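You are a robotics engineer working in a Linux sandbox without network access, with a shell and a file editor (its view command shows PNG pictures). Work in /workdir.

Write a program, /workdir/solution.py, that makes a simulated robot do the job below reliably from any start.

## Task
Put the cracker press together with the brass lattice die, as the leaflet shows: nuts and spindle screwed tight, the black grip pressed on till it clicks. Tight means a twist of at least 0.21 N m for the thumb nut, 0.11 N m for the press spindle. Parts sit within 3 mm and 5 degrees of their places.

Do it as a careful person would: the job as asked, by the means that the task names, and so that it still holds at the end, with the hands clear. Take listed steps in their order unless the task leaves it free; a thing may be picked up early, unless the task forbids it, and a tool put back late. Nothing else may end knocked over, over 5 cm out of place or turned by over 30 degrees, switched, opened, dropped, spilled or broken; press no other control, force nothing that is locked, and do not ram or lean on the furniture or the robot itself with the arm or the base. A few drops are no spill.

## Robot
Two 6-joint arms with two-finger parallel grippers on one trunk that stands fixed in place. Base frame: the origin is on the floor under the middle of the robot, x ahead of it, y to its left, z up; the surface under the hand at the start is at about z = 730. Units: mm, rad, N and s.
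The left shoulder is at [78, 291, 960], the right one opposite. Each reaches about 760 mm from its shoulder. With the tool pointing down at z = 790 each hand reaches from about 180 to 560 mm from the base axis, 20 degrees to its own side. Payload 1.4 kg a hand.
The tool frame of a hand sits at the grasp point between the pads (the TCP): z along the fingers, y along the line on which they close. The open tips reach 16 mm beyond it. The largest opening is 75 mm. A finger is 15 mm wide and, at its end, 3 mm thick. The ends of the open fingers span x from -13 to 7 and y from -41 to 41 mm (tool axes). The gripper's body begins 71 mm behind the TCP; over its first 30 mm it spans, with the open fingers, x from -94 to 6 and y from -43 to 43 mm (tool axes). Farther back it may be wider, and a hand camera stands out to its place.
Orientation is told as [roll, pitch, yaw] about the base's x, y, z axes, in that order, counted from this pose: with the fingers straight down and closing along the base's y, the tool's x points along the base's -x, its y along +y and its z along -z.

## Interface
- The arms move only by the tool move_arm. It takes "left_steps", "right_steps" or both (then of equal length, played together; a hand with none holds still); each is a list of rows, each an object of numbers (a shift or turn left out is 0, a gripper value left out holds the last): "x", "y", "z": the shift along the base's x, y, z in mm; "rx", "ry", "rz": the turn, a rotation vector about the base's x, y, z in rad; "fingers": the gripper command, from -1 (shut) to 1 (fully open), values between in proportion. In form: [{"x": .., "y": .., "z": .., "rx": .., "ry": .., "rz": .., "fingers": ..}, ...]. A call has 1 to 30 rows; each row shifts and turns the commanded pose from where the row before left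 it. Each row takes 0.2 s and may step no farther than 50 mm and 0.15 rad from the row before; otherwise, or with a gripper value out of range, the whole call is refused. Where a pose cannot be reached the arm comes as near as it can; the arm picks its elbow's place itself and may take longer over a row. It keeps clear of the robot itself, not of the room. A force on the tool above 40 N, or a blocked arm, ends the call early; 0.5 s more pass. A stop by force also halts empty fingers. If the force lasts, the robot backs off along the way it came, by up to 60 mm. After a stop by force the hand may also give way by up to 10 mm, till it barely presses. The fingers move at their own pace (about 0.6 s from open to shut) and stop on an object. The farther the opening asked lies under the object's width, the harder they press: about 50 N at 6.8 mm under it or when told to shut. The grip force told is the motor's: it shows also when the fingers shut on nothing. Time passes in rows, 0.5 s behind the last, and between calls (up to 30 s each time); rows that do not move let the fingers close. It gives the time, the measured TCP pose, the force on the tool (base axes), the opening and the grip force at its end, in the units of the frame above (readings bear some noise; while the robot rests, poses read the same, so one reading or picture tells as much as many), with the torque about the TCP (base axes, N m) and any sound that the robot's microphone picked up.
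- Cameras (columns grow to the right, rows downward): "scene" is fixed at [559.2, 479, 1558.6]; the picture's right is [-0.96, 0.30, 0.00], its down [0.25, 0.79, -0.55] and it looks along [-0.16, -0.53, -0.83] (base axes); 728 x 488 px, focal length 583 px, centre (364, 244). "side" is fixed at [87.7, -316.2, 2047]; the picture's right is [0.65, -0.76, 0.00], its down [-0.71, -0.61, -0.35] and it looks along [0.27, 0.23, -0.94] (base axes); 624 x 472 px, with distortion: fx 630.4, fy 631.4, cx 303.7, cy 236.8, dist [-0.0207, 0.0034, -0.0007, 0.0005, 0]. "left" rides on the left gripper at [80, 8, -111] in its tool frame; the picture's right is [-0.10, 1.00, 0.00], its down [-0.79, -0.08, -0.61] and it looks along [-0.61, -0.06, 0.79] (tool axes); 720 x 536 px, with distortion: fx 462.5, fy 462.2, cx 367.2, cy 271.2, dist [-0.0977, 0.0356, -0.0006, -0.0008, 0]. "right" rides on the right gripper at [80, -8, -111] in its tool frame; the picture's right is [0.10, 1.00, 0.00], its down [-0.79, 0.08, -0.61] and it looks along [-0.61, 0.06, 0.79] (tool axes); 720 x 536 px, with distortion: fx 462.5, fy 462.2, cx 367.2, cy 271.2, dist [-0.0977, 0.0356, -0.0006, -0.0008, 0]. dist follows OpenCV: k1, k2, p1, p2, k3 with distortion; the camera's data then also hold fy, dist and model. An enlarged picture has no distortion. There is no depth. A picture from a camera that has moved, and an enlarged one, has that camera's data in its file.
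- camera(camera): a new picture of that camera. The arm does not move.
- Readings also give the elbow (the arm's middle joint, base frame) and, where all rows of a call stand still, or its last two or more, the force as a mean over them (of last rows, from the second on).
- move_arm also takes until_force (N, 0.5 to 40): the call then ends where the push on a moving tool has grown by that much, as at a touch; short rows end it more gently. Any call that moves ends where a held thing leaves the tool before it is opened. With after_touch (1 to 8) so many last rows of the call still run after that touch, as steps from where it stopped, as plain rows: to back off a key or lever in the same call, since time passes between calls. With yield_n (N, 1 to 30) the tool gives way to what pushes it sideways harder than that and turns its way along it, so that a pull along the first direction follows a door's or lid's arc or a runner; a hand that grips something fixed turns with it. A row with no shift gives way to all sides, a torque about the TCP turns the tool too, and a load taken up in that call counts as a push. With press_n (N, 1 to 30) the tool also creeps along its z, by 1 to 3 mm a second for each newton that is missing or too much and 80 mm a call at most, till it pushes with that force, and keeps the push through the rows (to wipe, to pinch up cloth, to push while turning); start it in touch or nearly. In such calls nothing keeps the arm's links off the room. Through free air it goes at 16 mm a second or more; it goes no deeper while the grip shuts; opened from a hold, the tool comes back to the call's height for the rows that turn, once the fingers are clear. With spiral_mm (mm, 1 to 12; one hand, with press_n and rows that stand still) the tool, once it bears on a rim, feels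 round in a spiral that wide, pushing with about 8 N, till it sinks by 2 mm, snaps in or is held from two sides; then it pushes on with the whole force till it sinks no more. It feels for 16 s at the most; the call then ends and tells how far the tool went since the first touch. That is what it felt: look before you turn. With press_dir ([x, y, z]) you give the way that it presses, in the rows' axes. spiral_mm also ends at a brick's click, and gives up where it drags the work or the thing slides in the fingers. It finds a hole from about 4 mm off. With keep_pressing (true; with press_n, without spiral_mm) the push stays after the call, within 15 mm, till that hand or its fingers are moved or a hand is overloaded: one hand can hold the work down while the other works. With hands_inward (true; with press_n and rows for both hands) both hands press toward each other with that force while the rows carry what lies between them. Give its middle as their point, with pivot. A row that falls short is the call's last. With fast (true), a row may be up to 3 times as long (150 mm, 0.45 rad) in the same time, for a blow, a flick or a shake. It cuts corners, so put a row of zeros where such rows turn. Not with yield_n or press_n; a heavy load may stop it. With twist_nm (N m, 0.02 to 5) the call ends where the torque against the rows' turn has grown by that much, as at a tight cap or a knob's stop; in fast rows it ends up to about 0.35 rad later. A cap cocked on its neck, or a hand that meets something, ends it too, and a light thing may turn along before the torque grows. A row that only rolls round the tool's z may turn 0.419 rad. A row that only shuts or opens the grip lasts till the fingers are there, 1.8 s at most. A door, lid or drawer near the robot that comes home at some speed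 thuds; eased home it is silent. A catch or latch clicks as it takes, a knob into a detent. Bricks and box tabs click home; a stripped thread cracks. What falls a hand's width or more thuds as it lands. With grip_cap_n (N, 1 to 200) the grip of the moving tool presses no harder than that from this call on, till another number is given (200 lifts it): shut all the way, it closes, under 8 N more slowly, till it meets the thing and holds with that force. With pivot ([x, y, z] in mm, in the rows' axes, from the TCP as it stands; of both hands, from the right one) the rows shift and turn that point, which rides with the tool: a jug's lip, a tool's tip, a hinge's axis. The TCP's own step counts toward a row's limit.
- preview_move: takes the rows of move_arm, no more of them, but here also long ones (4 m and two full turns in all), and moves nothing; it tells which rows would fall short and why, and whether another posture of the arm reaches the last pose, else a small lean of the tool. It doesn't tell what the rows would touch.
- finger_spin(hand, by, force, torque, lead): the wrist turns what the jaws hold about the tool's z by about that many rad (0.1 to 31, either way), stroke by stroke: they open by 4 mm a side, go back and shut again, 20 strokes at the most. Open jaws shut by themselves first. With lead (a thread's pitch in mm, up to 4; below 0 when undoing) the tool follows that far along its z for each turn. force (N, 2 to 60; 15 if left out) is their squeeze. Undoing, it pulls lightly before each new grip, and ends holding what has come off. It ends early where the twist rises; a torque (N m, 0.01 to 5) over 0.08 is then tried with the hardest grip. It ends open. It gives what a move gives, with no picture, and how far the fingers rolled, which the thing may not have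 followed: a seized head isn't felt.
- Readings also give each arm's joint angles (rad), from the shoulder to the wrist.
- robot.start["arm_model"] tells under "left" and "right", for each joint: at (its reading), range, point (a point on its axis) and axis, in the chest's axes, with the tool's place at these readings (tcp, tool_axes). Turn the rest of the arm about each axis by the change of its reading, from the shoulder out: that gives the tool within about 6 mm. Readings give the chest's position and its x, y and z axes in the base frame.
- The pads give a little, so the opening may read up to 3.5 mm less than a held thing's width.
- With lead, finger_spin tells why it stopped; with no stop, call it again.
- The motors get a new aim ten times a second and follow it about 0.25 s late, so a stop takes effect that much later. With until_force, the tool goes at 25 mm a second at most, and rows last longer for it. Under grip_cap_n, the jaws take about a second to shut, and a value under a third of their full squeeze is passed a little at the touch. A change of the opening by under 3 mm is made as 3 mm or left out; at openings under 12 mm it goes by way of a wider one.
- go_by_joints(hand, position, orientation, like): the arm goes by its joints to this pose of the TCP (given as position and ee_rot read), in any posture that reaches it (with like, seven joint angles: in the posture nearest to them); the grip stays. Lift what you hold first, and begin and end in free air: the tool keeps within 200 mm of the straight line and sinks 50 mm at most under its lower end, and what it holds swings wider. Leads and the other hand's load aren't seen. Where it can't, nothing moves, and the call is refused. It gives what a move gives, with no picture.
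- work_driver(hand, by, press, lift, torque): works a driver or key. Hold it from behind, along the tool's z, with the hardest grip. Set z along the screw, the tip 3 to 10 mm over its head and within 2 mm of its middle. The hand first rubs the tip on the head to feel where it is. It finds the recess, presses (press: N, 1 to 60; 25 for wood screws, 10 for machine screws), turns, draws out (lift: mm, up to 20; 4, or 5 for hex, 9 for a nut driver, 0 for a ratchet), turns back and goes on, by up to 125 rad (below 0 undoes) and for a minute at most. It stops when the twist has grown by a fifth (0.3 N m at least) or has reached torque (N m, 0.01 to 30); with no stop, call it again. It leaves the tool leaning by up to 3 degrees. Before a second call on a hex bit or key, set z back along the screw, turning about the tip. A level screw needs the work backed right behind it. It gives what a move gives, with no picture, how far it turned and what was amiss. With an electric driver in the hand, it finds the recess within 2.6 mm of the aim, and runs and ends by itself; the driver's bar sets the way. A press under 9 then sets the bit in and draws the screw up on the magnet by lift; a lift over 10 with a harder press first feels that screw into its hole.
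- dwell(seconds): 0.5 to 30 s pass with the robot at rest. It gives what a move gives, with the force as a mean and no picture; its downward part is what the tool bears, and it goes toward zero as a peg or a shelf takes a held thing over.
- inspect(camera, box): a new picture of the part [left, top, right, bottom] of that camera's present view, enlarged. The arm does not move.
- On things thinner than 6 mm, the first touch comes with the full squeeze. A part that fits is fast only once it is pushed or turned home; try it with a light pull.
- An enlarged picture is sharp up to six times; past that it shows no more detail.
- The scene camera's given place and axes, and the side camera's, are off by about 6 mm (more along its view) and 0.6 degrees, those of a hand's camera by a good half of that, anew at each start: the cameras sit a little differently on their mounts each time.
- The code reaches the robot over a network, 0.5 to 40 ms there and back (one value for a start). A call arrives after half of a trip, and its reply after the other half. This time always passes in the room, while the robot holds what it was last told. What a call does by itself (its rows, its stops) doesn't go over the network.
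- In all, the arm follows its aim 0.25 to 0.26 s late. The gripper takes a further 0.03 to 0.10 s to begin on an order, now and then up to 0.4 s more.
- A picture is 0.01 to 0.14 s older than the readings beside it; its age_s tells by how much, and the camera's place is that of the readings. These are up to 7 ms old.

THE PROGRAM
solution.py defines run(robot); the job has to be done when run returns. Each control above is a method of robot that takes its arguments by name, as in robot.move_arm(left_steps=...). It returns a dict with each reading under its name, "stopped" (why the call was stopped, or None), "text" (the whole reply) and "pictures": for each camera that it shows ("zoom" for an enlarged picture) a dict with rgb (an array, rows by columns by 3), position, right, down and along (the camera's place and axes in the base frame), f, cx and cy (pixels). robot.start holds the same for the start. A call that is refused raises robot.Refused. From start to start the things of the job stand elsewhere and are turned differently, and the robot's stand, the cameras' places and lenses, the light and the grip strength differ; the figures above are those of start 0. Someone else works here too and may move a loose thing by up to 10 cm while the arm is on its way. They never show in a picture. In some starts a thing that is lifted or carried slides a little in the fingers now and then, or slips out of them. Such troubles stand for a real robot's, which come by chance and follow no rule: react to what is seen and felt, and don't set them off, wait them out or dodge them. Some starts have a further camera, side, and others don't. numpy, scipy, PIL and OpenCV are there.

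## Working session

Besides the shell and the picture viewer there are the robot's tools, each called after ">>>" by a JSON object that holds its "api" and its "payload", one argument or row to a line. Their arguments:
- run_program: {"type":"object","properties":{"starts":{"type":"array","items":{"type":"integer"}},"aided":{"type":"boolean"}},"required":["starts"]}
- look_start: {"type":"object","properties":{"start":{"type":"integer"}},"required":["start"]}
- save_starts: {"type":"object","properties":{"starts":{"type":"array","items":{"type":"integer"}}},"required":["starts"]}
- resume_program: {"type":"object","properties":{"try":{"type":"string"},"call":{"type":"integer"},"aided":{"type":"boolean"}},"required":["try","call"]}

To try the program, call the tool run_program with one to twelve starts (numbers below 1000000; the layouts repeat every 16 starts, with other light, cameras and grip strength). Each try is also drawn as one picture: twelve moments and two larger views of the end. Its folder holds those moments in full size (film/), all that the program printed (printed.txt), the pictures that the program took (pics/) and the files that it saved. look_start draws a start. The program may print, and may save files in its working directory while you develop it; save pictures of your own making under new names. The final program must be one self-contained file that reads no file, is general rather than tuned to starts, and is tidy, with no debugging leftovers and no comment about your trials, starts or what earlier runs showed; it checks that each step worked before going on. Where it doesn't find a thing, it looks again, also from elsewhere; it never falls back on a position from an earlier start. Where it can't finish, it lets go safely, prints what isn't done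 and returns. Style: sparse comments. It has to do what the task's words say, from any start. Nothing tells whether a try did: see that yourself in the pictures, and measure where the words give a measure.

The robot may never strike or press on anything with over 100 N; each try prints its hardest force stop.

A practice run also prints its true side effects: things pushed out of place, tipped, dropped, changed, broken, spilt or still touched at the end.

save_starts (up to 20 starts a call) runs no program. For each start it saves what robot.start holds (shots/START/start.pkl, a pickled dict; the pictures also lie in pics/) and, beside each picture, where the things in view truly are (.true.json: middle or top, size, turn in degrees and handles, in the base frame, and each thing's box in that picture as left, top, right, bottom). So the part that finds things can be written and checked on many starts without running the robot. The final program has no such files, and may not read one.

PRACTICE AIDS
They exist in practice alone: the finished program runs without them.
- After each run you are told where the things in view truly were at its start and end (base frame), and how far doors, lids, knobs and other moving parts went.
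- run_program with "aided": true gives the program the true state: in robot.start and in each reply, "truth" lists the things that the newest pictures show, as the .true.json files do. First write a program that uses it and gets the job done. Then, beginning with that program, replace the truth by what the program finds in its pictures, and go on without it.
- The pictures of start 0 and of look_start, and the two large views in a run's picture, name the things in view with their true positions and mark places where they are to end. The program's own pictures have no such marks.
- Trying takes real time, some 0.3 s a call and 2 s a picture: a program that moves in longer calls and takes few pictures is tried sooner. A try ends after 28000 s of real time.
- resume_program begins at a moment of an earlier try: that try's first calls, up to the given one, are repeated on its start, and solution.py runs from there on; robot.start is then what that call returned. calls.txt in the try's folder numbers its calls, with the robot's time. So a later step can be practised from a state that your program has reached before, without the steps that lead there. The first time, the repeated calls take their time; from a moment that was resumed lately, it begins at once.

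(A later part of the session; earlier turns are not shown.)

```bash
cd /workdir; python3 -c "
import json
for i in range(16):
    d={}
    for c in ['scene','side','left','right']:
        t=json.load(open(f'shots/{i}/pics/000_{c}.true.json'))['things']
        for x in t: d[(x['name'],tuple(x['centre']))]=x
    print('--',i)
    print('; '.join(f\"{k[0].replace('press ','').replace('plywood work ','').replace('barrel c','c').replace('thumb ','').replace('sealing ','').replace('hand ','')} {int(k[1][0])},{int(k[1][1])},{int(k[1][2])}\"+(f' y{x.get(\"yaw\")}' if k[0] in('press yoke','press spindle','press stand','hand grip') else '')+(f' t{x[\"tilt\"]}' if x.get('tilt') else '') for k,x in d.items()))
    for k,x in d.items():
        if 'yaw' not in x: print(x)
"
```

```text
-- 0
lattice die 470,151,759; ring 377,47,746; barrel 562,120,782; piston 482,56,767; collar 560,209,749; yoke 355,-85,748 y-90.0; nut 582,-108,749; nut 326,-324,749; spindle 598,-206,756 y-47.0 t90; grip 404,-342,757 y-16.0; star die 350,165,759; stand 485,-75,847 y-90.0; board 570,-75,747; leaflet 734,-75,875
-- 1
lattice die 441,287,759; ring 312,172,746; barrel 565,175,782; piston 465,175,767; collar 585,260,749; yoke 368,43,748 y82.0; nut 336,-88,749; nut 325,-292,740 t27; spindle 404,-225,756 y158.0 t90; grip 523,-277,757 y40.0; stand 485,25,847 y-90.0; star die 350,265,759; board 570,25,747
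-- 2
lattice die 465,222,759; ring 384,89,746; barrel 579,178,782; piston 485,111,767; collar 582,267,749; yoke 355,-35,748 y-90.0; nut 367,-286,749; nut 605,-114,749; spindle 540,-278,756 y-15.0 t90; grip 441,-156,757 y-12.0; star die 350,215,759; stand 485,-25,847 y-90.0; orange t-shirt 560,-478,752; board 570,-25,747; folded teal t-shirt 443,-777,761; folded teal t-shirt 454,-784,740
{'name': 'orange t-shirt', 'centre': [560.0, -478.0, 752.0], 'corners': [[529.0, -372.0, 740.0], [444.0, -534.0, 735.0], [578.0, -589.0, 745.0], [655.0, -475.0, 747.0]], 'top_z': 795.0, 'own_corners': [[583.0, -529.0, 733.0], [554.0, -474.0, 732.0], [622.0, -446.0, 731.0], [445.0, -522.0, 731.0]], 'lies_open': 0.22, 'neck': [525.0, -433.0, 732.0], 'box': [231, 250, 416, 416]}
-- 3
lattice die 474,311,759; ring 311,147,746; barrel 590,93,782; piston 390,150,767; collar 540,174,749; yoke 330,8,748 y80.0; nut 335,-163,749; nut 598,-14,749; spindle 410,-134,756 y-112.0 t90; grip 526,-136,757 y102.0; star die 350,265,759; stand 485,25,847 y-90.0; orange t-shirt 560,-428,752; folded teal t-shirt 443,-727,761; folded teal t-shirt 454,-734,740; board 570,25,747
{'name': 'orange t-shirt', 'centre': [560.0, -428.0, 752.0], 'corners': [[529.0, -322.0, 740.0], [444.0, -484.0, 735.0], [578.0, -539.0, 745.0], [655.0, -425.0, 747.0]], 'top_z': 795.0, 'own_corners': [[583.0, -479.0, 733.0], [554.0, -424.0, 732.0], [622.0, -396.0, 731.0], [445.0, -472.0, 731.0]], 'lies_open': 0.22, 'neck': [525.0, -383.0, 732.0], 'box': [256, 231, 461, 398]}
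-- 4
lattice die 593,-35,759; ring 343,81,746; barrel 546,54,782; piston 458,210,767; collar 552,215,749; yoke 339,-38,748 y55.0; nut 411,-264,749; nut 422,-212,749; spindle 571,-148,756 y-118.0 t90; grip 541,-340,757 y97.0; star die 350,165,759; stand 485,-75,847 y-90.0; board 570,-75,747
-- 5
lattice die 310,83,759; ring 477,-170,746; barrel 585,71,782; piston 465,125,767; collar 567,152,749; yoke 342,-56,748 y79.0; nut 482,-238,749; nut 606,-273,749; spindle 409,-143,756 y-5.0 t90; grip 459,-316,757 y-49.0; star die 350,215,759; orange t-shirt 560,-478,752; folded teal t-shirt 443,-777,761; folded teal t-shirt 454,-784,740
{'name': 'orange t-shirt', 'centre': [560.0, -478.0, 752.0], 'corners': [[529.0, -372.0, 740.0], [444.0, -534.0, 735.0], [578.0, -589.0, 745.0], [655.0, -475.0, 747.0]], 'top_z': 795.0, 'own_corners': [[583.0, -529.0, 733.0], [554.0, -474.0, 732.0], [622.0, -446.0, 731.0], [445.0, -522.0, 731.0]], 'lies_open': 0.22, 'neck': [525.0, -433.0, 732.0], 'box': [236, 251, 437, 409]}
-- 6
lattice die 479,271,759; ring 351,-10,746; barrel 503,168,782; piston 371,166,767; collar 616,321,749; yoke 517,-210,748 y-8.0; nut 507,-275,749; nut 297,-225,749; spindle 409,-213,756 y-171.0 t90; grip 589,-37,757 y-88.0; star die 350,265,759; orange t-shirt 560,-428,752; folded teal t-shirt 443,-727,761; folded teal t-shirt 454,-734,740
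{'name': 'orange t-shirt', 'centre': [560.0, -428.0, 752.0], 'corners': [[529.0, -322.0, 740.0], [444.0, -484.0, 735.0], [578.0, -539.0, 745.0], [655.0, -425.0, 747.0]], 'top_z': 795.0, 'own_corners': [[583.0, -479.0, 733.0], [554.0, -424.0, 732.0], [622.0, -396.0, 731.0], [445.0, -472.0, 731.0]], 'lies_open': 0.22, 'neck': [525.0, -383.0, 732.0], 'box': [259, 242, 465, 409]}
-- 7
lattice die 495,165,759; ring 366,-212,746; barrel 615,75,782; piston 515,75,767; collar 601,200,749; yoke 362,-68,748 y79.0; nut 451,-342,749; nut 383,-390,743 t42; spindle 523,-264,756 y-131.0 t90; grip 519,-342,757 y-63.0; stand 535,-75,847 y-90.0; star die 400,165,759; board 620,-75,747
-- 8
lattice die 355,-20,759; ring 338,108,746; barrel 463,265,782; piston 469,150,767; collar 587,231,749; yoke 573,-28,748 y87.0; nut 531,-158,749; nut 579,-208,749; spindle 537,-262,756 y-59.0 t90; grip 464,-290,757 y-45.0; stand 485,-25,847 y-90.0; star die 350,215,759; board 570,-25,747
-- 9
lattice die 490,169,759; ring 332,45,746; barrel 589,72,782; piston 464,97,767; collar 587,193,749; yoke 349,-100,748 y-40.0; nut 605,-298,749; nut 339,-349,749; spindle 478,-361,756 y171.0 t90; grip 440,-297,757 y29.0; star die 350,165,759; stand 485,-75,847 y-90.0; board 570,-75,747; leaflet 734,-75,875
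-- 10
lattice die 432,212,759; ring 365,70,746; barrel 565,75,782; piston 473,109,767; collar 632,217,749; yoke 355,-85,748 y-90.0; nut 313,-298,749; nut 589,-148,749; spindle 307,-147,756 y86.0 t90; grip 464,-257,757 y-5.0; star die 350,165,759; stand 485,-75,847 y-90.0; board 570,-75,747; leaflet 734,-75,875
-- 11
lattice die 445,265,759; ring 365,170,746; barrel 565,175,782; piston 473,162,767; collar 587,65,749; yoke 319,48,748 y71.0; nut 352,-63,749; nut 503,-210,749; spindle 506,-278,756 y-145.0 t90; grip 421,-104,757 y86.0; star die 350,265,759; orange t-shirt 560,-428,752; folded teal t-shirt 443,-727,761; folded teal t-shirt 454,-734,740
{'name': 'orange t-shirt', 'centre': [560.0, -428.0, 752.0], 'corners': [[529.0, -322.0, 740.0], [444.0, -484.0, 735.0], [578.0, -539.0, 745.0], [655.0, -425.0, 747.0]], 'top_z': 795.0, 'own_corners': [[583.0, -479.0, 733.0], [554.0, -424.0, 732.0], [622.0, -396.0, 731.0], [445.0, -472.0, 731.0]], 'lies_open': 0.22, 'neck': [525.0, -383.0, 732.0], 'box': [262, 244, 467, 409]}
-- 12
lattice die 522,152,759; ring 382,36,746; barrel 501,45,782; piston 641,-156,767; collar 659,163,749; yoke 405,-135,748 y-90.0; nut 367,-403,749; nut 525,-446,737; spindle 385,-258,756 y82.0 t90; grip 524,-264,757 y119.0; star die 400,115,759; stand 535,-125,847 y-90.0; board 620,-125,747
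-- 13
lattice die 453,37,759; ring 365,20,746; barrel 591,22,782; piston 594,-181,767; collar 576,117,749; yoke 355,-135,748 y-90.0; nut 418,-247,749; nut 339,-303,749; spindle 529,-369,756 y137.0 t90; grip 329,-370,757 y11.0; star die 350,115,759; stand 485,-125,847 y-90.0; board 570,-125,747; leaflet 734,-125,875
-- 14
lattice die 439,222,759; ring 359,57,746; barrel 539,142,782; piston 465,125,767; collar 549,258,749; yoke 314,-73,748 y-77.0; nut 392,-346,744 t90; nut 385,-112,749; spindle 552,-323,756 y-51.0 t90; grip 503,-243,757 y3.0; stand 485,-25,847 y-90.0; star die 350,215,759; board 570,-25,747
-- 15
lattice die 445,215,759; ring 389,122,746; barrel 590,27,782; piston 469,-178,767; collar 555,149,749; yoke 339,-16,748 y123.0; nut 312,-194,749; nut 502,-242,749; spindle 331,-140,756 y17.0 t90; grip 584,-240,757 y101.0; star die 350,215,759; stand 485,-25,847 y-90.0; orange t-shirt 560,-478,752; board 570,-25,747
{'name': 'orange t-shirt', 'centre': [560.0, -478.0, 752.0], 'corners': [[529.0, -372.0, 740.0], [444.0, -534.0, 735.0], [578.0, -589.0, 745.0], [655.0, -475.0, 747.0]], 'top_z': 795.0, 'own_corners': [[583.0, -529.0, 733.0], [554.0, -474.0, 732.0], [622.0, -446.0, 731.0], [445.0, -522.0, 731.0]], 'lies_open': 0.22, 'neck': [525.0, -433.0, 732.0], 'box': [247, 222, 410, 375]}
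```

```bash
cd /workdir; cat > solution.py <<'E'
import numpy as np, cv2
def run(robot):
    print(robot.start.get('truth'))
    print([m for m in dir(robot) if not m.startswith('_')])
    r=robot.inspect(camera='scene', box=[1180-728,0,1430-728,200])
    r=robot.inspect(camera='scene', box=[450,0,580,100])
    r=robot.inspect(camera='scene', box=[500,50,630,150])
    r=robot.inspect(camera='scene', box=[560,80,710,190])
    r=robot.inspect(camera='scene', box=[440,90,570,190])
    r=robot.inspect(camera='scene', box=[500,140,650,250])
    r=robot.inspect(camera='scene', box=[500,200,650,310])
    r=robot.inspect(camera='scene', box=[330,100,510,310])
    r=robot.inspect(camera='scene', box=[470,270,570,390])
    print({k:v for k,v in r.items() if k!='pictures'})
    print({k:v for k,v in r['pictures']['zoom'].items() if k!='rgb'}, r['pictures']['zoom']['rgb'].shape)
E
```

```text
(no output)
```

>>> {"api": "run_program", "payload": {
  "starts": [13],
  "aided": true
}}

```text
start 13: the program ran to its end; ended at 0 s after 9 calls; force stops 0; side effects: none; picture: runs/002_start13/film.png
truly, at the start (base frame, mm): lattice die middle [453.0, 37.0, 759.0], turned -62.0 degrees; sealing ring middle [365.0, 20.0, 746.0], turned -90.0 degrees; press barrel middle [591.0, 22.0, 782.0], turned 76.0 degrees; piston middle [594.0, -181.0, 767.0], turned -84.0 degrees; barrel collar middle [576.0, 117.0, 749.0], turned -50.0 degrees; press yoke middle [355.0, -135.0, 748.0], turned -90.0 degrees; thumb nut middle [418.0, -247.0, 749.0], turned -58.0 degrees; thumb nut middle [339.0, -303.0, 749.0], turned -91.0 degrees; press spindle middle [529.0, -369.0, 756.0], turned 137.0 degrees; hand grip middle [329.0, -370.0, 757.0], turned 11.0 degrees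; star die middle [350.0, 115.0, 759.0], turned -90.0 degrees; press stand middle [485.0, -125.0, 847.0], turned -90.0 degrees; plywood work board middle [570.0, -125.0, 747.0], turned -90.0 degrees; leaflet middle [734.0, -125.0, 875.0], turned -90.0 degrees
truly, at the end (base frame, mm): lattice die middle [453.0, 37.0, 759.0], turned -62.0 degrees; sealing ring middle [365.0, 20.0, 746.0], turned -90.0 degrees; press barrel middle [591.0, 22.0, 782.0], turned 76.0 degrees; piston middle [594.0, -181.0, 767.0], turned -84.0 degrees; barrel collar middle [576.0, 117.0, 749.0], turned -50.0 degrees; press yoke middle [355.0, -135.0, 748.0], turned -90.0 degrees; thumb nut middle [418.0, -247.0, 749.0], turned -58.0 degrees; thumb nut middle [339.0, -303.0, 749.0], turned -91.0 degrees; press spindle middle [529.0, -369.0, 756.0], turned 137.0 degrees; hand grip middle [329.0, -370.0, 757.0], turned 11.0 degrees; star die middle [350.0, 115.0, 759.0], turned -90.0 degrees; press stand middle [485.0, -125.0, 847.0], turned -90.0 degrees; plywood work board middle [570.0, -125.0, 747.0], turned -90.0 degrees; leaflet middle [734.0, -125.0, 875.0], turned -90.0 degrees
0, -125.0, 875.0], 'size': [420.0, 193.0, 265.0], 'yaw': -90.0, 'tilt': 0, 'foot_top_z': [742.0, 1007.0]}]
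['Refused', 'start']
{'stopped': None, 'text': '4.07 times; it has an f, cx and cy of its own', '4.07 times; it has an f, cx and cy of its own': '', 'truth': [{'name': 'lattice die', 'centre': [453.0, 37.0, 759.0], 'size': [58.0, 58.0, 34.0], 'yaw': -62.0, 'tilt': 0, 'foot_top_z': [742.0, 776.0]}, {'name': 'sealing ring', 'centre': [365.0, 20.0, 746.0], 'size': [58.0, 58.0, 8.0], 'yaw': -90.0, 'tilt': 0, 'foot_top_z': [742.0, 750.0]}, {'name': 'press barrel', 'centre': [591.0, 22.0, 782.0], 'size': [54.0, 54.0, 80.0], 'yaw': 76.0, 'tilt': 0, 'foot_top_z': [742.0, 822.0]}, {'name': 'piston', 'centre': [594.0, -181.0, 767.0], 'size': [44.0, 44.0, 50.0], 'yaw': -84.0, 'tilt': 0, 'foot_top_z': [742.0, 792.0]}, {'name': 'barrel collar', 'centre': [576.0, 117.0, 749.0], 'size': [58.0, 58.0, 15.0], 'yaw': -50.0, 'tilt': 0, 'foot_top_z': [742.0, 757.0]}, {'name': 'press yoke', 'centre': [355.0, -135.0, 748.0], 'size': [152.0, 30.0, 12.0], 'yaw': -90.0, 'tilt': 0, 'foot_top_z': [742.0, 754.0]}, {'name': 'thumb nut', 'centre': [418.0, -247.0, 749.0], 'size': [30.0, 29.0, 14.0], 'yaw': -58.0, 'tilt': 0, 'foot_top_z': [742.0, 756.0]}, {'name': 'thumb nut', 'centre': [339.0, -303.0, 749.0], 'size': [30.0, 29.0, 14.0], 'yaw': -91.0, 'tilt': 0, 'foot_top_z': [742.0, 756.0]}, {'name': 'press spindle', 'centre': [529.0, -369.0, 756.0], 'size': [28.0, 28.0, 58.0], 'yaw': 137.0, 'tilt': 90, 'foot_top_z': [742.0, 770.0]}, {'name': 'hand grip', 'centre': [329.0, -370.0, 757.0], 'size': [54.0, 54.0, 30.0], 'yaw': 11.0, 'tilt': 0, 'foot_top_z': [742.0, 771.0]}, {'name': 'star die', 'centre': [350.0, 115.0, 759.0], 'size': [58.0, 58.0, 34.0], 'yaw': -90.0, 'tilt': 0, 'foot_top_z': [742.0, 776.0]}, {'name': 'press stand', 'centre': [485.0, -125.0, 847.0], 'size': [170.0, 110.0, 210.0], 'yaw': -90.0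, 'tilt': 0, 'foot_top_z': [742.0, 951.0]}, {'name': 'plywood work board', 'centre': [570.0, -125.0, 747.0], 'size': [610.0, 550.0, 34.0], 'yaw': -90.0, 'tilt': 0, 'foot_top_z': [730.0, 764.0]}, {'name': 'leaflet', 'centre': [734.0, -125.0, 875.0], 'size': [420.0, 193.0, 265.0], 'yaw': -90.0, 'tilt': 0, 'foot_top_z': [742.0, 1007.0]}]}
{'position': array([ 185.7, -794.7, 1391.4]), 'right': array([ 0.9389, -0.3442,  0.    ]), 'down': array([-0.2244, -0.6122, -0.7582]), 'along': array([ 0.2609,  0.7119, -0.652 ]), 'f': 2726.2, 'cx': -270.4, 'cy': -105.7, 'age_s': 0.104} (488, 728, 3)
```

```bash
cd /workdir; ls -R runs/002_start13; cat runs/002_start13/calls.txt; python3 -c "
import cv2,glob,numpy as np
f=sorted(glob.glob('runs/002_start13/pics/*zoom*.png'));print(f)
ims=[cv2.imread(x) for x in f]; print([i.shape for i in ims])
def pad(i):
    o=np.zeros((490,730,3),np.uint8); s=min(490/i.shape[0],730/i.shape[1]); i=cv2.resize(i,None,fx=s,fy=s); o[:i.shape[0],:i.shape[1]]=i[:490,:730]; return o
ims=[pad(i) for i in ims]
cv2.imwrite('tmp/a.png',np.vstack([np.hstack(ims[1:3]),np.hstack(ims[3:5])]))
cv2.imwrite('tmp/b.png',np.vstack([np.hstack(ims[5:7]),np.hstack(ims[7:9])]))
"
```

```text
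runs/002_start13:
calls.txt
film
film.png
pics
printed.txt
solution.py

runs/002_start13/film:
00_0s.png
01_0s.png
02_0s.png
03_0s.png
04_0s.png
05_0s.png
06_0s.png
07_0s.png
08_0s.png
09_0s.png
10_0s.png
11_0s.png

runs/002_start13/pics:
000_left.json
000_left.png
000_right.json
000_right.png
000_scene.json
000_scene.png
000_side.json
000_side.png
001_zoom.json
001_zoom.png
002_zoom.json
002_zoom.png
003_zoom.json
003_zoom.png
004_zoom.json
004_zoom.png
005_zoom.json
005_zoom.png
006_zoom.json
006_zoom.png
007_zoom.json
007_zoom.png
008_zoom.json
008_zoom.png
009_zoom.json
009_zoom.png
1 0.1 s inspect
2 0.1 s inspect
3 0.1 s inspect
4 0.1 s inspect
5 0.1 s inspect
6 0.2 s inspect
7 0.2 s inspect
8 0.2 s inspect
9 0.2 s inspect
['runs/002_start13/pics/001_zoom.png', 'runs/002_start13/pics/002_zoom.png', 'runs/002_start13/pics/003_zoom.png', 'runs/002_start13/pics/004_zoom.png', 'runs/002_start13/pics/005_zoom.png', 'runs/002_start13/pics/006_zoom.png', 'runs/002_start13/pics/007_zoom.png', 'runs/002_start13/pics/008_zoom.png', 'runs/002_start13/pics/009_zoom.png']
[(488, 728, 3), (488, 728, 3), (488, 728, 3), (488, 728, 3), (488, 728, 3), (488, 728, 3), (488, 728, 3), (488, 728, 3), (488, 728, 3)]
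```

View /workdir/tmp/a.png

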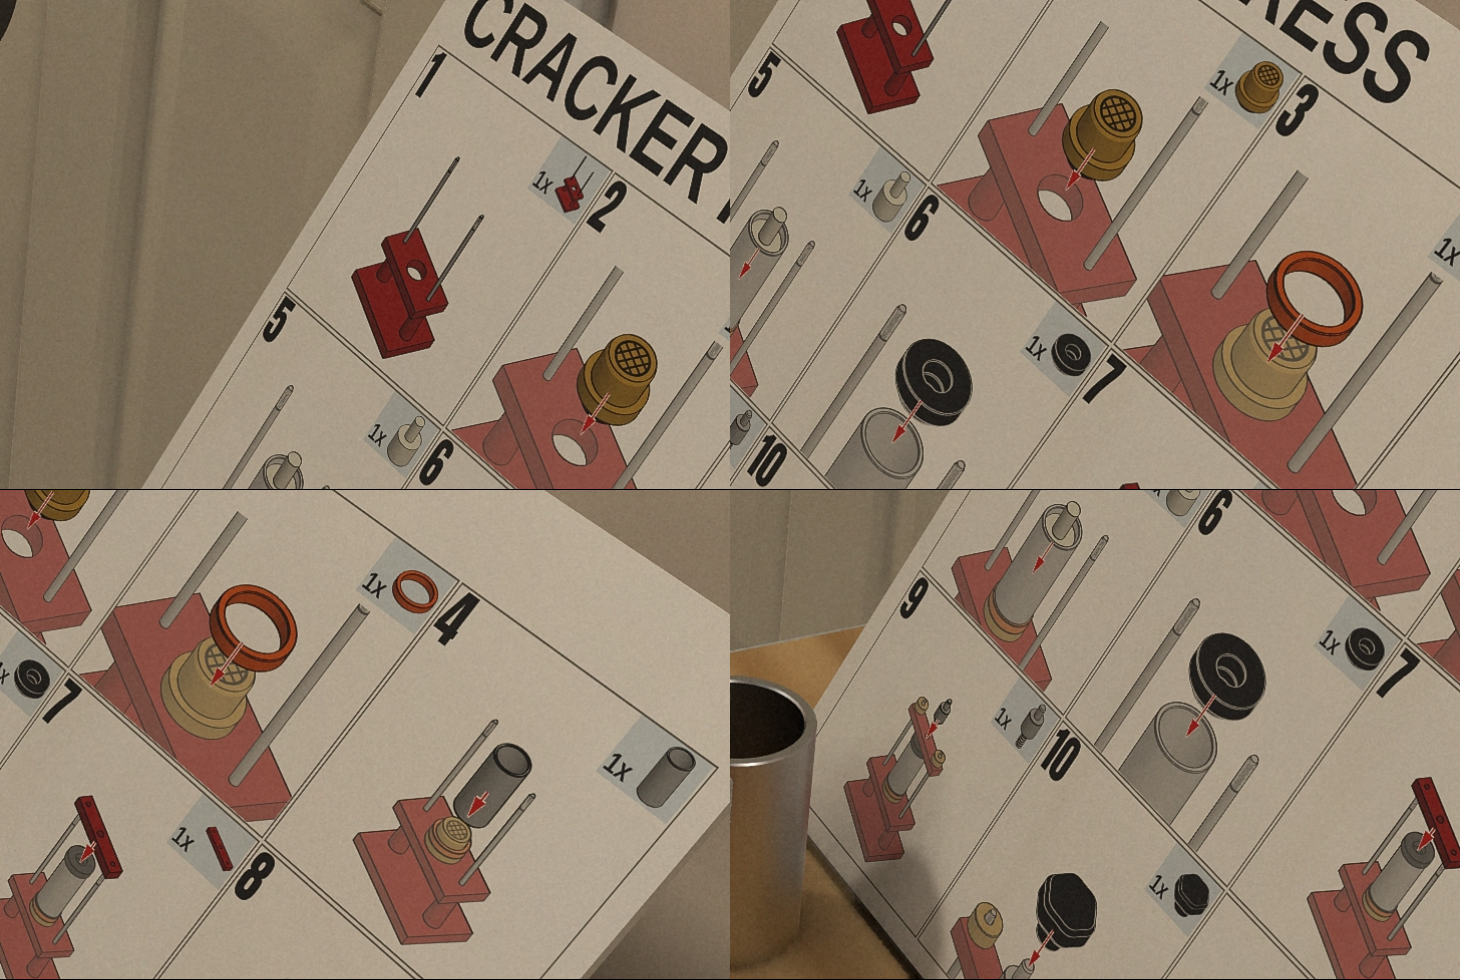

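View /workdir/tmp/b.png

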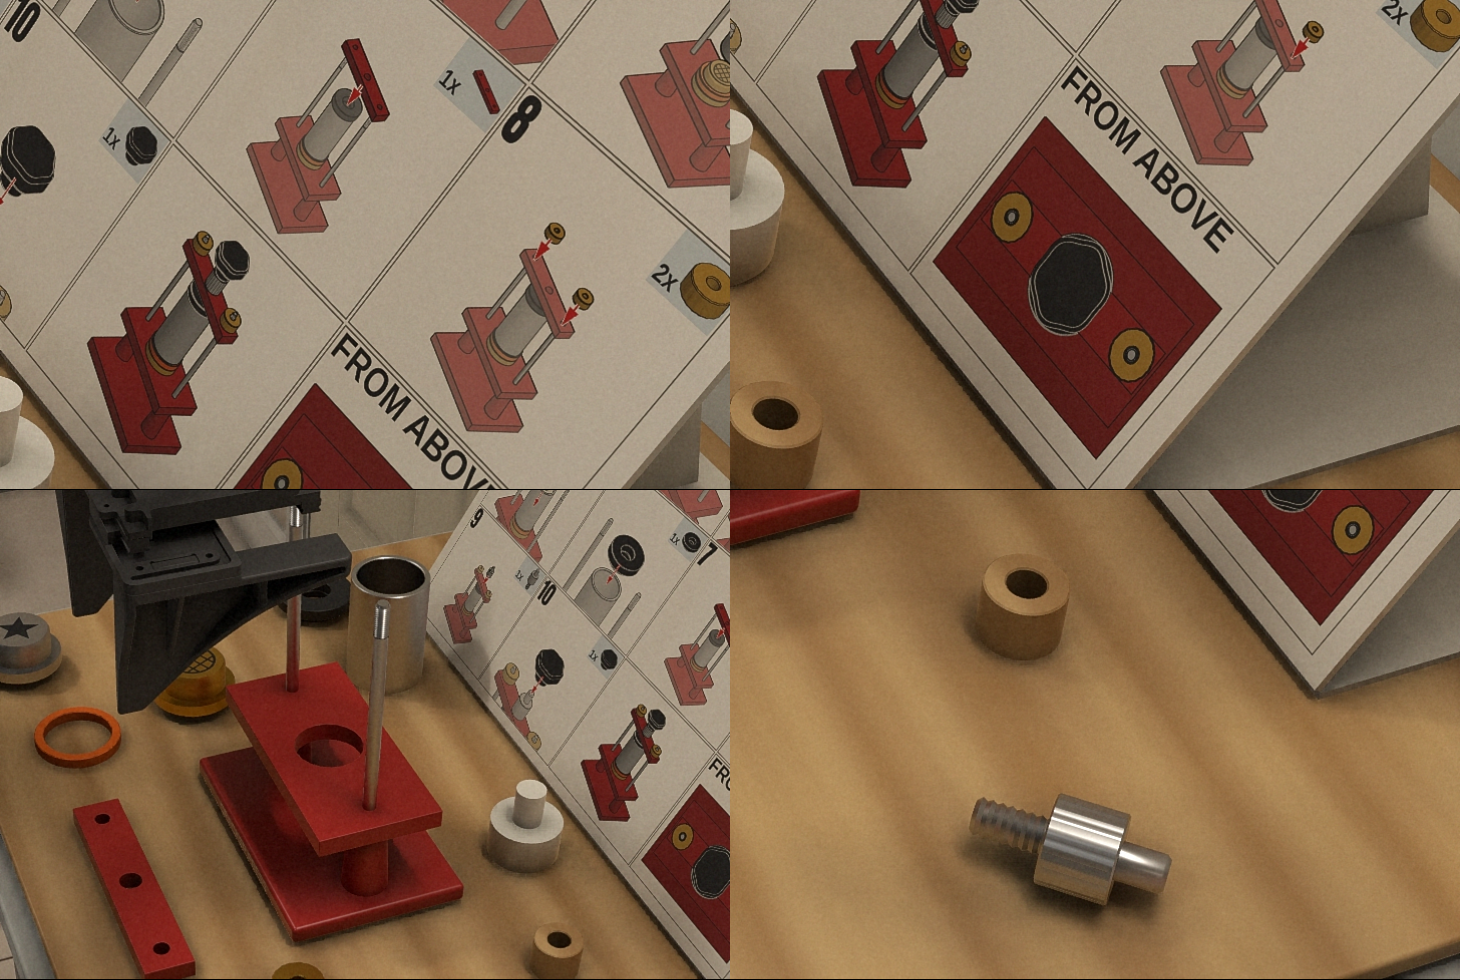

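```bash
cd /workdir; cat > solution.py <<'E'
import numpy as np, cv2, time, os, pickle
def run(robot):
    print(os.getcwd())
    def sh(r,t0):
        print('wall',round(time.time()-t0,2), list(r.get('pictures',{}).keys())); print(r['text'])
    t0=time.time(); r=robot.move_arm(right_steps=[{'x':10,'y':-20,'z':10}]*3); sh(r,t0)
    t0=time.time(); r=robot.move_arm(right_steps=[{'x':0}]*3); sh(r,t0)
    t0=time.time(); r=robot.dwell(seconds=1); sh(r,t0)
    t0=time.time(); r=robot.camera(camera='right'); sh(r,t0)
    t0=time.time(); r=robot.preview_move(right_steps=[{'x':147,'y':100,'z':-60}]); sh(r,t0)
    t0=time.time(); r=robot.preview_move(right_steps=[{'x':147,'y':100,'z':-60,'ry':-0.5}]); sh(r,t0)
    t0=time.time(); r=robot.go_by_joints(hand='right',position=[330,-200,1000],orientation=[0,0,0.3]); sh(r,t0)
    t0=time.time(); r=robot.move_arm(right_steps=[{'x':0,'fingers':-1}]*3); sh(r,t0)
    t0=time.time(); r=robot.move_arm(right_steps=[{'x':0,'fingers':0}]*3); sh(r,t0)
    t0=time.time(); r=robot.finger_spin(hand='right',by=3.0); sh(r,t0)
    t0=time.time(); r=robot.inspect(camera='right',box=[200,100,560,368]); sh(r,t0)
    print({k:v for k,v in r['pictures']['zoom'].items() if k!='rgb'}, r['pictures']['zoom']['rgb'].shape)
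    open('test.txt','w').write('hi')
E
```

```text
(no output)
```

>>> {"api": "run_program", "payload": {
  "starts": [0]
}}

```text
start 0: the program ran to its end; ended at 12 s after 11 calls; force stops 0; side effects: none; picture: runs/003_start0/film.png
truly, at the start (base frame, mm): lattice die middle [470.0, 151.0, 759.0], turned -80.0 degrees; sealing ring middle [377.0, 47.0, 746.0], turned -108.0 degrees; press barrel middle [562.0, 120.0, 782.0], turned 165.0 degrees; piston middle [482.0, 56.0, 767.0], turned -55.0 degrees; barrel collar middle [560.0, 209.0, 749.0], turned 80.0 degrees; press yoke middle [355.0, -85.0, 748.0], turned -90.0 degrees; thumb nut middle [582.0, -108.0, 749.0], turned 52.0 degrees; thumb nut middle [326.0, -324.0, 749.0], turned 76.0 degrees; press spindle middle [598.0, -206.0, 756.0], turned -47.0 degrees; hand grip middle [404.0, -342.0, 757.0], turned -16.0 degrees; star die middle [350.0, 165.0, 759.0], turned -90.0 degrees; press stand middle [485.0, -75.0, 847.0], turned -90.0 degrees; plywood work board middle [570.0, -75.0, 747.0], turned -90.0 degrees; leaflet middle [734.0, -75.0, 875.0], turned -90.0 degrees
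truly, at the end (base frame, mm): lattice die middle [470.0, 151.0, 759.0], turned -80.0 degrees; sealing ring middle [377.0, 47.0, 746.0], turned -108.0 degrees; press barrel middle [562.0, 120.0, 782.0], turned 165.0 degrees; piston middle [482.0, 56.0, 767.0], turned -55.0 degrees; barrel collar middle [560.0, 209.0, 749.0], turned 80.0 degrees; press yoke middle [355.0, -85.0, 748.0], turned -90.0 degrees; thumb nut middle [582.0, -108.0, 749.0], turned 52.0 degrees; thumb nut middle [326.0, -324.0, 749.0], turned 76.0 degrees; press spindle middle [598.0, -206.0, 756.0], turned -47.0 degrees; hand grip middle [404.0, -342.0, 757.0], turned -16.0 degrees; star die middle [350.0, 165.0, 759.0], turned -90.0 degrees; press stand middle [485.0, -75.0, 847.0], turned -90.0 degrees; plywood work board middle [570.0, -75.0, 747.0], turned -90.0 degrees; leaflet middle [734.0, -75.0, 875.0], turned -90.0 degrees
1, -200.5, 999.2]
right_ee_rot: [-0.002, 0.005, 0.301]
right_wrist_force: [-0.1, -0.3, -0.4]
right_mean force: [-0.28, 0.05, -0.72]
right_torque: [0.0, -0.01, 0.0]
right_finger_gap: 0.0
right_gripper_force: 39.1
right_joint angles: [0.347, 0.236, 0.0, 1.485, 1.426, 1.573, 0.047]
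right_elbow: [137.0, -272.1, 1217.0]
right joints allow a turn about the tool's z of: [2.094, -2.094]
chest position: [0.1, 0.0, 960.1]
chest axes: [[1.0, 0.0, 0.0], [0.0, 1.0, 0.0], [0.0, 0.0, 1.0]]
wall 1.05 []
time_s: 7.5
left_position: [289.5, 168.2, 985.8]
left_ee_rot: [0.004, -0.002, 0.0]
left_wrist_force: [0.2, -0.2, 0.4]
left_mean force: [0.09, -0.04, -0.08]
left_torque: [0.0, 0.0, -0.03]
left_finger_gap: 74.9
left_gripper_force: 0.1
left_joint angles: [0.452, 0.119, 0.0, 1.677, 1.346, 1.574, 0.452]
left_elbow: [106.1, 278.0, 1222.1]
right_position: [330.4, -200.3, 999.8]
right_ee_rot: [-0.002, 0.004, 0.299]
right_wrist_force: [-0.5, -0.7, 0.1]
right_mean force: [-0.65, -0.8, -0.81]
right_torque: [-0.05, -0.01, 0.02]
right_finger_gap: 38.1
right_gripper_force: 0.1
right_joint angles: [0.347, 0.236, 0.0, 1.482, 1.426, 1.573, 0.047]
right_elbow: [137.0, -272.1, 1217.0]
right joints allow a turn about the tool's z of: [2.094, -2.094]
chest position: [0.1, 0.0, 960.1]
chest axes: [[1.0, 0.0, 0.0], [0.0, 1.0, 0.0], [0.0, 0.0, 1.0]]
wall 2.79 []
time_s: 11.6
left_position: [289.4, 168.2, 985.8]
left_ee_rot: [0.004, -0.002, 0.0]
left_wrist_force: [0.3, 0.2, -0.4]
left_mean force: [0.03, -0.05, 0.03]
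left_torque: [-0.03, 0.0, -0.05]
left_finger_gap: 74.9
left_gripper_force: 0.1
left_joint angles: [0.452, 0.119, 0.0, 1.677, 1.346, 1.574, 0.452]
left_elbow: [106.1, 278.0, 1222.1]
right_position: [330.4, -200.2, 999.8]
right_ee_rot: [-0.002, 0.004, 0.299]
right_wrist_force: [0.9, 0.3, 0.7]
right_mean force: [1.81, 0.46, 0.84]
right_torque: [-0.01, 0.04, 0.01]
right_finger_gap: 0.0
right_gripper_force: 38.4
right_joint angles: [0.347, 0.236, 0.0, 1.484, 1.426, 1.573, 0.049]
right_elbow: [137.0, -272.1, 1217.0]
chest position: [0.1, 0.0, 960.1]
chest axes: [[1.0, 0.0, 0.0], [0.0, 1.0, 0.0], [0.0, 0.0, 1.0]]
fingers rolled: 0.0
strokes: 0
stopped: the jaws are shut, and hold nothing
wall 0.89 ['zoom']
1.95 times; it has an f, cx and cy of its own
{'position': array([ 255.5, -230.6, 1110.3]), 'right': array([-0.3861,  0.9225, -0.002 ]), 'down': array([0.7305, 0.3071, 0.6099]), 'along': array([ 0.5631,  0.2341, -0.7925]), 'f': 900.6, 'cx': 333.1, 'cy': 345.0, 'age_s': 0.036} (540, 720, 3)
```

```bash
cd /workdir; d=$(ls -d runs/* | tail -1); ls $d $d/pics; cat $d/printed.txt | grep -v '^left_\|chest'; cat $d/calls.txt
```

```text
runs/003_start0:
calls.txt
film
film.png
pics
printed.txt
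solution.py
test.txt

runs/003_start0/pics:
000_left.json
000_left.png
000_right.json
000_right.png
000_scene.json
000_scene.png
000_side.json
000_side.png
004_right.json
004_right.png
013_zoom.json
013_zoom.png
/workdir/runs/003_start0
wall 0.95 []
time_s: 1.2
right_position: [337.3, -186.8, 1014.5]
right_ee_rot: [0.002, -0.005, 0.0]
right_wrist_force: [2.2, 1.1, 0.4]
right_torque: [-0.03, -0.06, -0.04]
right_finger_gap: 74.9
right_gripper_force: 0.0
right_joint angles: [0.339, 0.269, 0.0, 1.379, 1.487, 1.571, 0.339]
right_elbow: [145.0, -270.1, 1214.3]
right joints allow a turn about the tool's z of: [1.745, -2.443]
wall 0.72 []
time_s: 2.3
right_position: [337.4, -186.7, 1014.6]
right_ee_rot: [0.002, -0.005, 0.0]
right_wrist_force: [-2.4, -0.2, -0.8]
right_mean force: [-2.45, -0.19, -1.45]
right_torque: [-0.02, -0.04, -0.02]
right_finger_gap: 74.9
right_gripper_force: 0.0
right_joint angles: [0.339, 0.271, 0.0, 1.379, 1.487, 1.571, 0.339]
right_elbow: [145.0, -270.1, 1214.3]
right joints allow a turn about the tool's z of: [1.745, -2.443]
wall 0.9 []
time_s: 3.8
right_position: [337.4, -186.7, 1014.6]
right_ee_rot: [0.002, -0.005, 0.0]
right_wrist_force: [-1.9, -0.2, -0.9]
right_mean force: [-1.87, -0.27, -0.93]
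right_torque: [-0.04, -0.01, -0.02]
right_finger_gap: 74.9
right_gripper_force: 0.0
right_joint angles: [0.339, 0.271, 0.0, 1.379, 1.487, 1.571, 0.339]
right_elbow: [145.0, -270.1, 1214.3]
wall 0.7 ['right']
taken
wall 0.08 []
right hand would fall short: row 1 (row 1: joint 4 at its end (1 is at the shoulder); short by 96.0 mm and 0.0 rad; no clear posture reaches the last pose from here; it does with the tool turned by [0.192, -0.192, 0.0] rad about the base axes)
wall 0.05 []
every row is in reach
wall 0.66 []
time_s: 4.7
right_position: [330.6, -200.9, 998.8]
right_ee_rot: [-0.002, 0.005, 0.291]
right_wrist_force: [-1.3, 0.3, -1.5]
right_torque: [-0.02, -0.01, -0.05]
right_finger_gap: 74.9
right_gripper_force: 0.0
right_joint angles: [0.344, 0.237, 0.0, 1.485, 1.424, 1.571, 0.052]
right_elbow: [137.0, -272.1, 1217.0]
wall 1.09 []
time_s: 6.2
right_position: [330.1, -200.5, 999.2]
right_ee_rot: [-0.002, 0.005, 0.301]
right_wrist_force: [-0.1, -0.3, -0.4]
right_mean force: [-0.28, 0.05, -0.72]
right_torque: [0.0, -0.01, 0.0]
right_finger_gap: 0.0
right_gripper_force: 39.1
right_joint angles: [0.347, 0.236, 0.0, 1.485, 1.426, 1.573, 0.047]
right_elbow: [137.0, -272.1, 1217.0]
right joints allow a turn about the tool's z of: [2.094, -2.094]
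wall 1.05 []
time_s: 7.5
right_position: [330.4, -200.3, 999.8]
right_ee_rot: [-0.002, 0.004, 0.299]
right_wrist_force: [-0.5, -0.7, 0.1]
right_mean force: [-0.65, -0.8, -0.81]
right_torque: [-0.05, -0.01, 0.02]
right_finger_gap: 38.1
right_gripper_force: 0.1
right_joint angles: [0.347, 0.236, 0.0, 1.482, 1.426, 1.573, 0.047]
right_elbow: [137.0, -272.1, 1217.0]
right joints allow a turn about the tool's z of: [2.094, -2.094]
wall 2.79 []
time_s: 11.6
right_position: [330.4, -200.2, 999.8]
right_ee_rot: [-0.002, 0.004, 0.299]
right_wrist_force: [0.9, 0.3, 0.7]
right_mean force: [1.81, 0.46, 0.84]
right_torque: [-0.01, 0.04, 0.01]
right_finger_gap: 0.0
right_gripper_force: 38.4
right_joint angles: [0.347, 0.236, 0.0, 1.484, 1.426, 1.573, 0.049]
right_elbow: [137.0, -272.1, 1217.0]
fingers rolled: 0.0
strokes: 0
stopped: the jaws are shut, and hold nothing
wall 0.89 ['zoom']
1.95 times; it has an f, cx and cy of its own
{'position': array([ 255.5, -230.6, 1110.3]), 'right': array([-0.3861,  0.9225, -0.002 ]), 'down': array([0.7305, 0.3071, 0.6099]), 'along': array([ 0.5631,  0.2341, -0.7925]), 'f': 900.6, 'cx': 333.1, 'cy': 345.0, 'age_s': 0.036} (540, 720, 3)
1 1.2 s move_arm
2 2.3 s move_arm
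3 3.8 s dwell
4 3.8 s camera
5 3.8 s preview_move
6 3.8 s preview_move
7 4.7 s go_by_joints
8 6.2 s move_arm
9 7.5 s move_arm
10 11.6 s finger_spin
11 11.6 s inspect
```

```bash
mkdir -p /workdir/dev; cd /workdir; cat > dev/kin.py <<'E'
import numpy as np, pickle
from scipy.spatial.transform import Rotation as Rot
R0=np.diag([-1.,1,-1])
J=[0,1,3,4,5,6]
def rv(v): return Rot.from_rotvec(v).as_matrix()
def lg(R): return Rot.from_matrix(R).as_rotvec()
def pose(R,p):
    T=np.eye(4);T[:3,:3]=R;T[:3,3]=p;return T
def ori(rpy): return Rot.from_euler('xyz',rpy).as_matrix()@R0
def rpy(R): return Rot.from_matrix(R@R0.T).as_euler('xyz')
def aim(head,tilt,roll=0):
    return rv([0,0,head])@rv([0,-tilt,0])@rv([0,0,roll])@R0
def read(r,h): return pose(ori(r[h+'_ee_rot']),r[h+'_position'])
class Kin:
    def __init__(s,start,h):
        m=start['arm_model'][h]; c=np.array([0,0,960.])
        s.at=np.array(m['at'])[J]; s.lim=np.array(m['range'])[J]
        s.pt=np.array(m['point'])[J]+c; s.ax=np.array(m['axis'])[J]; s.ax/=np.linalg.norm(s.ax,axis=1)[:,None]
        u,_,v=np.linalg.svd(np.array(m['tool_axes']).T)
        s.T0=pose(u@v,np.array(m['tcp'])+c)
    def fk(s,q,full=False):
        T=np.eye(4);P=[];A=[];F=[]
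        for i in range(6):
            P.append(T[:3,:3]@s.pt[i]+T[:3,3]);A.append(T[:3,:3]@s.ax[i])
            R=rv(s.ax[i]*(q[i]-s.at[i]));T=T@pose(R,s.pt[i]-R@s.pt[i]);F.append(T)
        T=T@s.T0
        return (T,np.array(P),np.array(A),F) if full else T
    def jac(s,q):
        T,P,A,_=s.fk(q,True)
        return T,np.vstack([np.cross(A,T[:3,3]-P).T,A.T])
    def ik(s,G,q=None):
        q=np.array(s.at if q is None else q,float)
        W=np.array([1,1,1,200,200,200.])
        for k in range(60):
            T,Jm=s.jac(q); e=np.r_[G[:3,3]-T[:3,3],lg(G[:3,:3]@T[:3,:3].T)]*W
            if np.linalg.norm(e)<.05: break
            Jm=Jm*W[:,None]; d=np.linalg.solve(Jm.T@Jm+25*np.eye(6),Jm.T@e); d*=min(1,.3/np.abs(d).max())
            q=np.clip(q+d,s.lim[:,0],s.lim[:,1])
        return q,np.linalg.norm(e)
def joints(r,h): return np.array(r[h+'_joint angles'])[J]
def campose(p): return pose(np.array([p['right'],p['down'],p['along']]).T,p['position'])
E
python3 -c "
import sys; sys.path.insert(0,'dev')
from kin import *
np.set_printoptions(precision=3,suppress=True,linewidth=150)
s=pickle.load(open('shots/0/start.pkl','rb'))
k=Kin(s,'right')
T=k.fk([0.339, 0.271, 1.379, 1.487, 1.571, 0.339]); print(T[:3,3],rpy(T[:3,:3]))
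T=k.fk([0.347, 0.236, 1.484, 1.426, 1.573, 0.049]); print(T[:3,3],rpy(T[:3,:3]))
for h in ['left','right']: print(np.linalg.inv(read(s,h))@campose(s['pictures'][h]))
for (x,y) in [(485,-75),(485,-25),(485,25),(535,-75),(535,-125),(485,-125)]:
  for dy,z in [(0,830),(0,900),(-60,945),(60,945),(0,985)]:
    out=[]
    for h,sy in [('left',300),('right',-300)]:
        k=Kin(s,h); head=np.arctan2(y+dy-sy,x-60)
        ok=[]
        for t in range(0,95,5):
            q,e=k.ik(pose(aim(head,np.radians(t)),[x,y+dy,z]))
            if e<.5 and q[2]<2.85 and q[2]>0.3: ok.append(t)
        out.append((ok[0],ok[-1]) if ok else None)
    print(x,y,dy,z,out)
print(k.ik(pose(aim(.4,np.radians(30)),[485,-75,945])))
"

```

```text
[ 337.327 -186.723 1014.274] [ 0.001 -0.004  0.   ]
[ 330.106 -200.433  999.467] [-0.002  0.004  0.298]
[[  -0.098   -0.787   -0.609   81.679]
 [   0.995   -0.077   -0.06     8.442]
 [   0.001   -0.612    0.791 -110.431]
 [   0.       0.       0.       1.   ]]
[[   0.096   -0.787   -0.61    81.016]
 [   0.995    0.076    0.059   -7.397]
 [   0.      -0.612    0.791 -110.33 ]
 [   0.       0.       0.       1.   ]]
485 -75 0 830 [(25, 90), (5, 80)]
485 -75 0 900 [(30, 90), (10, 90)]
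485 -75 -60 945 [(40, 90), (10, 90)]
485 -75 60 945 [(25, 90), (20, 90)]
485 -75 0 985 [(35, 90), (20, 90)]
485 -25 0 830 [(15, 85), (10, 85)]
485 -25 0 900 [(20, 90), (15, 90)]
485 -25 -60 945 [(35, 90), (10, 90)]
485 -25 60 945 [(15, 90), (25, 90)]
485 -25 0 985 [(30, 90), (25, 90)]
485 25 0 830 [(10, 85), (15, 85)]
485 25 0 900 [(15, 90), (20, 90)]
485 25 -60 945 [(25, 90), (15, 90)]
485 25 60 945 [(10, 90), (35, 90)]
485 25 0 985 [(25, 90), (30, 90)]
535 -75 0 830 [(30, 90), (15, 85)]
535 -75 0 900 [(35, 90), (20, 90)]
535 -75 -60 945 [(50, 90), (20, 90)]
535 -75 60 945 [(30, 90), (30, 90)]
535 -75 0 985 [(45, 90), (25, 90)]
535 -125 0 830 [(40, 90), (10, 85)]
535 -125 0 900 [(45, 90), (15, 90)]
535 -125 -60 945 [(55, 90), (15, 90)]
535 -125 60 945 [(40, 90), (25, 90)]
535 -125 0 985 [(50, 90), (25, 90)]
485 -125 0 830 [(30, 90), (0, 80)]
485 -125 0 900 [(35, 90), (5, 85)]
485 -125 -60 945 [(50, 90), (5, 90)]
485 -125 60 945 [(30, 90), (15, 90)]
485 -125 0 985 [(45, 90), (15, 90)]
(array([0.496, 0.504, 1.371, 0.746, 1.619, 0.083]), np.float64(0.00030390557647076146))
```

```bash
cd /workdir; cat > dev/rob.py <<'E'
from kin import *
import time
np.set_printoptions(precision=2,suppress=True,linewidth=170)
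class Rob:
    def __init__(s,robot,model=None):
        s.r=robot; s.last=robot.start
        st=robot.start if 'arm_model' in robot.start else model
        s.k={h:Kin(st,h) for h in('left','right')}
        s.cmd={h:read(robot.start,h) for h in s.k}
        s.log=[]; s.f=open('log.txt','w')
    def p(s,*a): print(*a,file=s.f,flush=True)
    def T(s,h): return read(s.last,h)
    def q(s,h): return joints(s.last,h)
    def rows(s,h,Ts,fingers=None,**kw):
        rows=[];A=s.cmd[h]
        for B in Ts:
            d=B[:3,3]-A[:3,3];w=lg(B[:3,:3]@A[:3,:3].T)
            row=dict(zip(['x','y','z','rx','ry','rz'],map(float,np.r_[d,w])))
            if fingers is not None: row['fingers']=fingers
            rows.append(row);A=B
        for i in range(0,len(rows),30):
            s.last=s.r.move_arm(**{h+'_steps':rows[i:i+30]},**kw)
            if s.last['stopped']:
                s.p('STOP',s.last['stopped']); s.cmd[h]=s.T(h); return False
        s.cmd[h]=A; return True
    def line(s,h,G,step=40,turn=.12,hold=0,**kw):
        A=s.cmd[h];w=lg(G[:3,:3]@A[:3,:3].T);d=G[:3,3]-A[:3,3]
        n=max(1,int(np.ceil(max(np.linalg.norm(d)/step,np.linalg.norm(w)/turn))))
        return s.rows(h,[pose(rv(w*i/n)@A[:3,:3],A[:3,3]+d*i/n) for i in range(1,n+1)]+[G]*hold,**kw)
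    def grip(s,h,gap,**kw): return s.rows(h,[s.cmd[h]],fingers=float(np.clip(gap/37.5-1,-1,1)),**kw)
    def pic(s,cam,box=None,tag=''):
        r=s.r.camera(camera=cam) if box is None else s.r.inspect(camera=cam,box=[int(b) for b in box])
        p=r['pictures'][cam if box is None else 'zoom']
        s.log.append(dict(cam=cam,box=box,tag=tag,pic=p,read={k:v for k,v in s.last.items() if k not in('pictures','text')},truth=r.get('truth'),cmd=dict(s.cmd)))
        return p
    def zoom(s,cam,full,X,size,tag=''):
        c=np.linalg.inv(campose(full))@np.r_[X,1]; u=full['f']*c[0]/c[2]+full['cx']; v=full['f']*c[1]/c[2]+full['cy']
        H,W=full['rgb'].shape[:2]; w=min(W,max(size*full['f']/c[2],W/6)); hh=w*H/W
        l=np.clip(u-w/2,0,W-w);t=np.clip(v-hh/2,0,H-hh)
        return s.pic(cam,[l,t,l+w,t+hh],tag)
    def save(s): pickle.dump(dict(start={k:v for k,v in s.r.start.items()},log=s.log),open('log.pkl','wb'))
E
cat > solution.py <<'E'
import sys; sys.path.insert(0,'/workdir/dev')
from rob import *
def run(robot):
    R=Rob(robot); rng=np.random.default_rng(1)
    S=np.array([485,-25,830.])
    for h,sy in(('right',-300),('left',300)):
        k=R.k[h]; n=0
        while n<26:
            p=np.array([rng.uniform(250,450),S[1]+np.sign(sy)*rng.uniform(-30,330),rng.uniform(860,1080)])
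            if p[2]<1000 and (p[0]>360 ): continue
            d=S-p
            head=np.arctan2(d[1],d[0])+rng.uniform(-.5,.5); tilt=np.arctan2(np.hypot(d[0],d[1])+80,-d[2]+110)-np.radians(rng.uniform(10,25))
            if tilt>1.0: continue
            G=pose(aim(head,tilt,rng.uniform(-.3,.3)),p)
            q,e=k.ik(G,R.q(h))
            if e>.5 or np.min(np.minimum(q-k.lim[:,0],k.lim[:,1]-q))<.15 or q[2]<.4: continue
            c=campose(robot.start['pictures'][h]); c=G@np.linalg.inv(read(robot.start,h))@c
            x=np.linalg.inv(c)@np.r_[S,1]
            if abs(x[0]/x[2])>.3 or not -.35<x[1]/x[2]<-.1: continue
            R.line(h,G,hold=2); R.pic(h); n+=1
            T=R.T(h); R.p(h,n,T[:3,3]-p,np.degrees(lg(T[:3,:3]@G[:3,:3].T)),R.last[h+'_wrist_force'])
        R.line(h,pose(aim(0,0),[270,np.sign(sy)*450,1000]))
    full=R.pic('scene')
    for t in robot.start['truth']:
        if max(t.get('size',[999]))<300: R.zoom('scene',full,t['centre'],max(t['size'])*1.7,t['name'])
    R.save()
E
```

```text
(no output)
```

>>> {"api": "run_program", "payload": {
  "starts": [8],
  "aided": true
}}

```text
start 8: the program ran to its end; ended at 111 s after 119 calls; force stops 0; side effects: none; picture: runs/004_start8/film.png
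truly, at the start (base frame, mm): lattice die middle [355.0, -20.0, 759.0], turned -107.0 degrees; sealing ring middle [338.0, 108.0, 746.0], turned 75.0 degrees; press barrel middle [463.0, 265.0, 782.0], turned -131.0 degrees; piston middle [469.0, 150.0, 767.0], turned -180.0 degrees; barrel collar middle [587.0, 231.0, 749.0], turned -160.0 degrees; press yoke middle [573.0, -28.0, 748.0], turned 87.0 degrees; thumb nut middle [531.0, -158.0, 749.0], turned -38.0 degrees; thumb nut middle [579.0, -208.0, 749.0], turned -176.0 degrees; press spindle middle [537.0, -262.0, 756.0], turned -59.0 degrees; hand grip middle [464.0, -290.0, 757.0], turned -45.0 degrees; press stand middle [485.0, -25.0, 847.0], turned -90.0 degrees; star die middle [350.0, 215.0, 759.0], turned -90.0 degrees; plywood work board middle [570.0, -25.0, 747.0], turned -90.0 degrees
truly, at the end (base frame, mm): lattice die middle [355.0, -20.0, 759.0], turned -107.0 degrees; sealing ring middle [338.0, 108.0, 746.0], turned 75.0 degrees; press barrel middle [463.0, 265.0, 782.0], turned -131.0 degrees; piston middle [469.0, 150.0, 767.0], turned -180.0 degrees; barrel collar middle [587.0, 231.0, 749.0], turned -160.0 degrees; press yoke middle [573.0, -28.0, 748.0], turned 87.0 degrees; thumb nut middle [531.0, -158.0, 749.0], turned -38.0 degrees; thumb nut middle [579.0, -208.0, 749.0], turned -176.0 degrees; press spindle middle [537.0, -262.0, 756.0], turned -59.0 degrees; hand grip middle [464.0, -290.0, 757.0], turned -45.0 degrees; star die middle [350.0, 215.0, 759.0], turned -90.0 degrees; orange t-shirt middle [560.0, -478.0, 752.0], its own corners (two of the hem, then the upper outer ends) [[583.0, -529.0, 733.0], [554.0, -474.0, 732.0], [622.0, -446.0, 731.0], [445.0, -522.0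, 731.0]], the middle of its top edge [525.0, -433.0, 732.0], 22% lying open; folded teal t-shirt middle [443.0, -777.0, 761.0], turned -89.0 degrees
```

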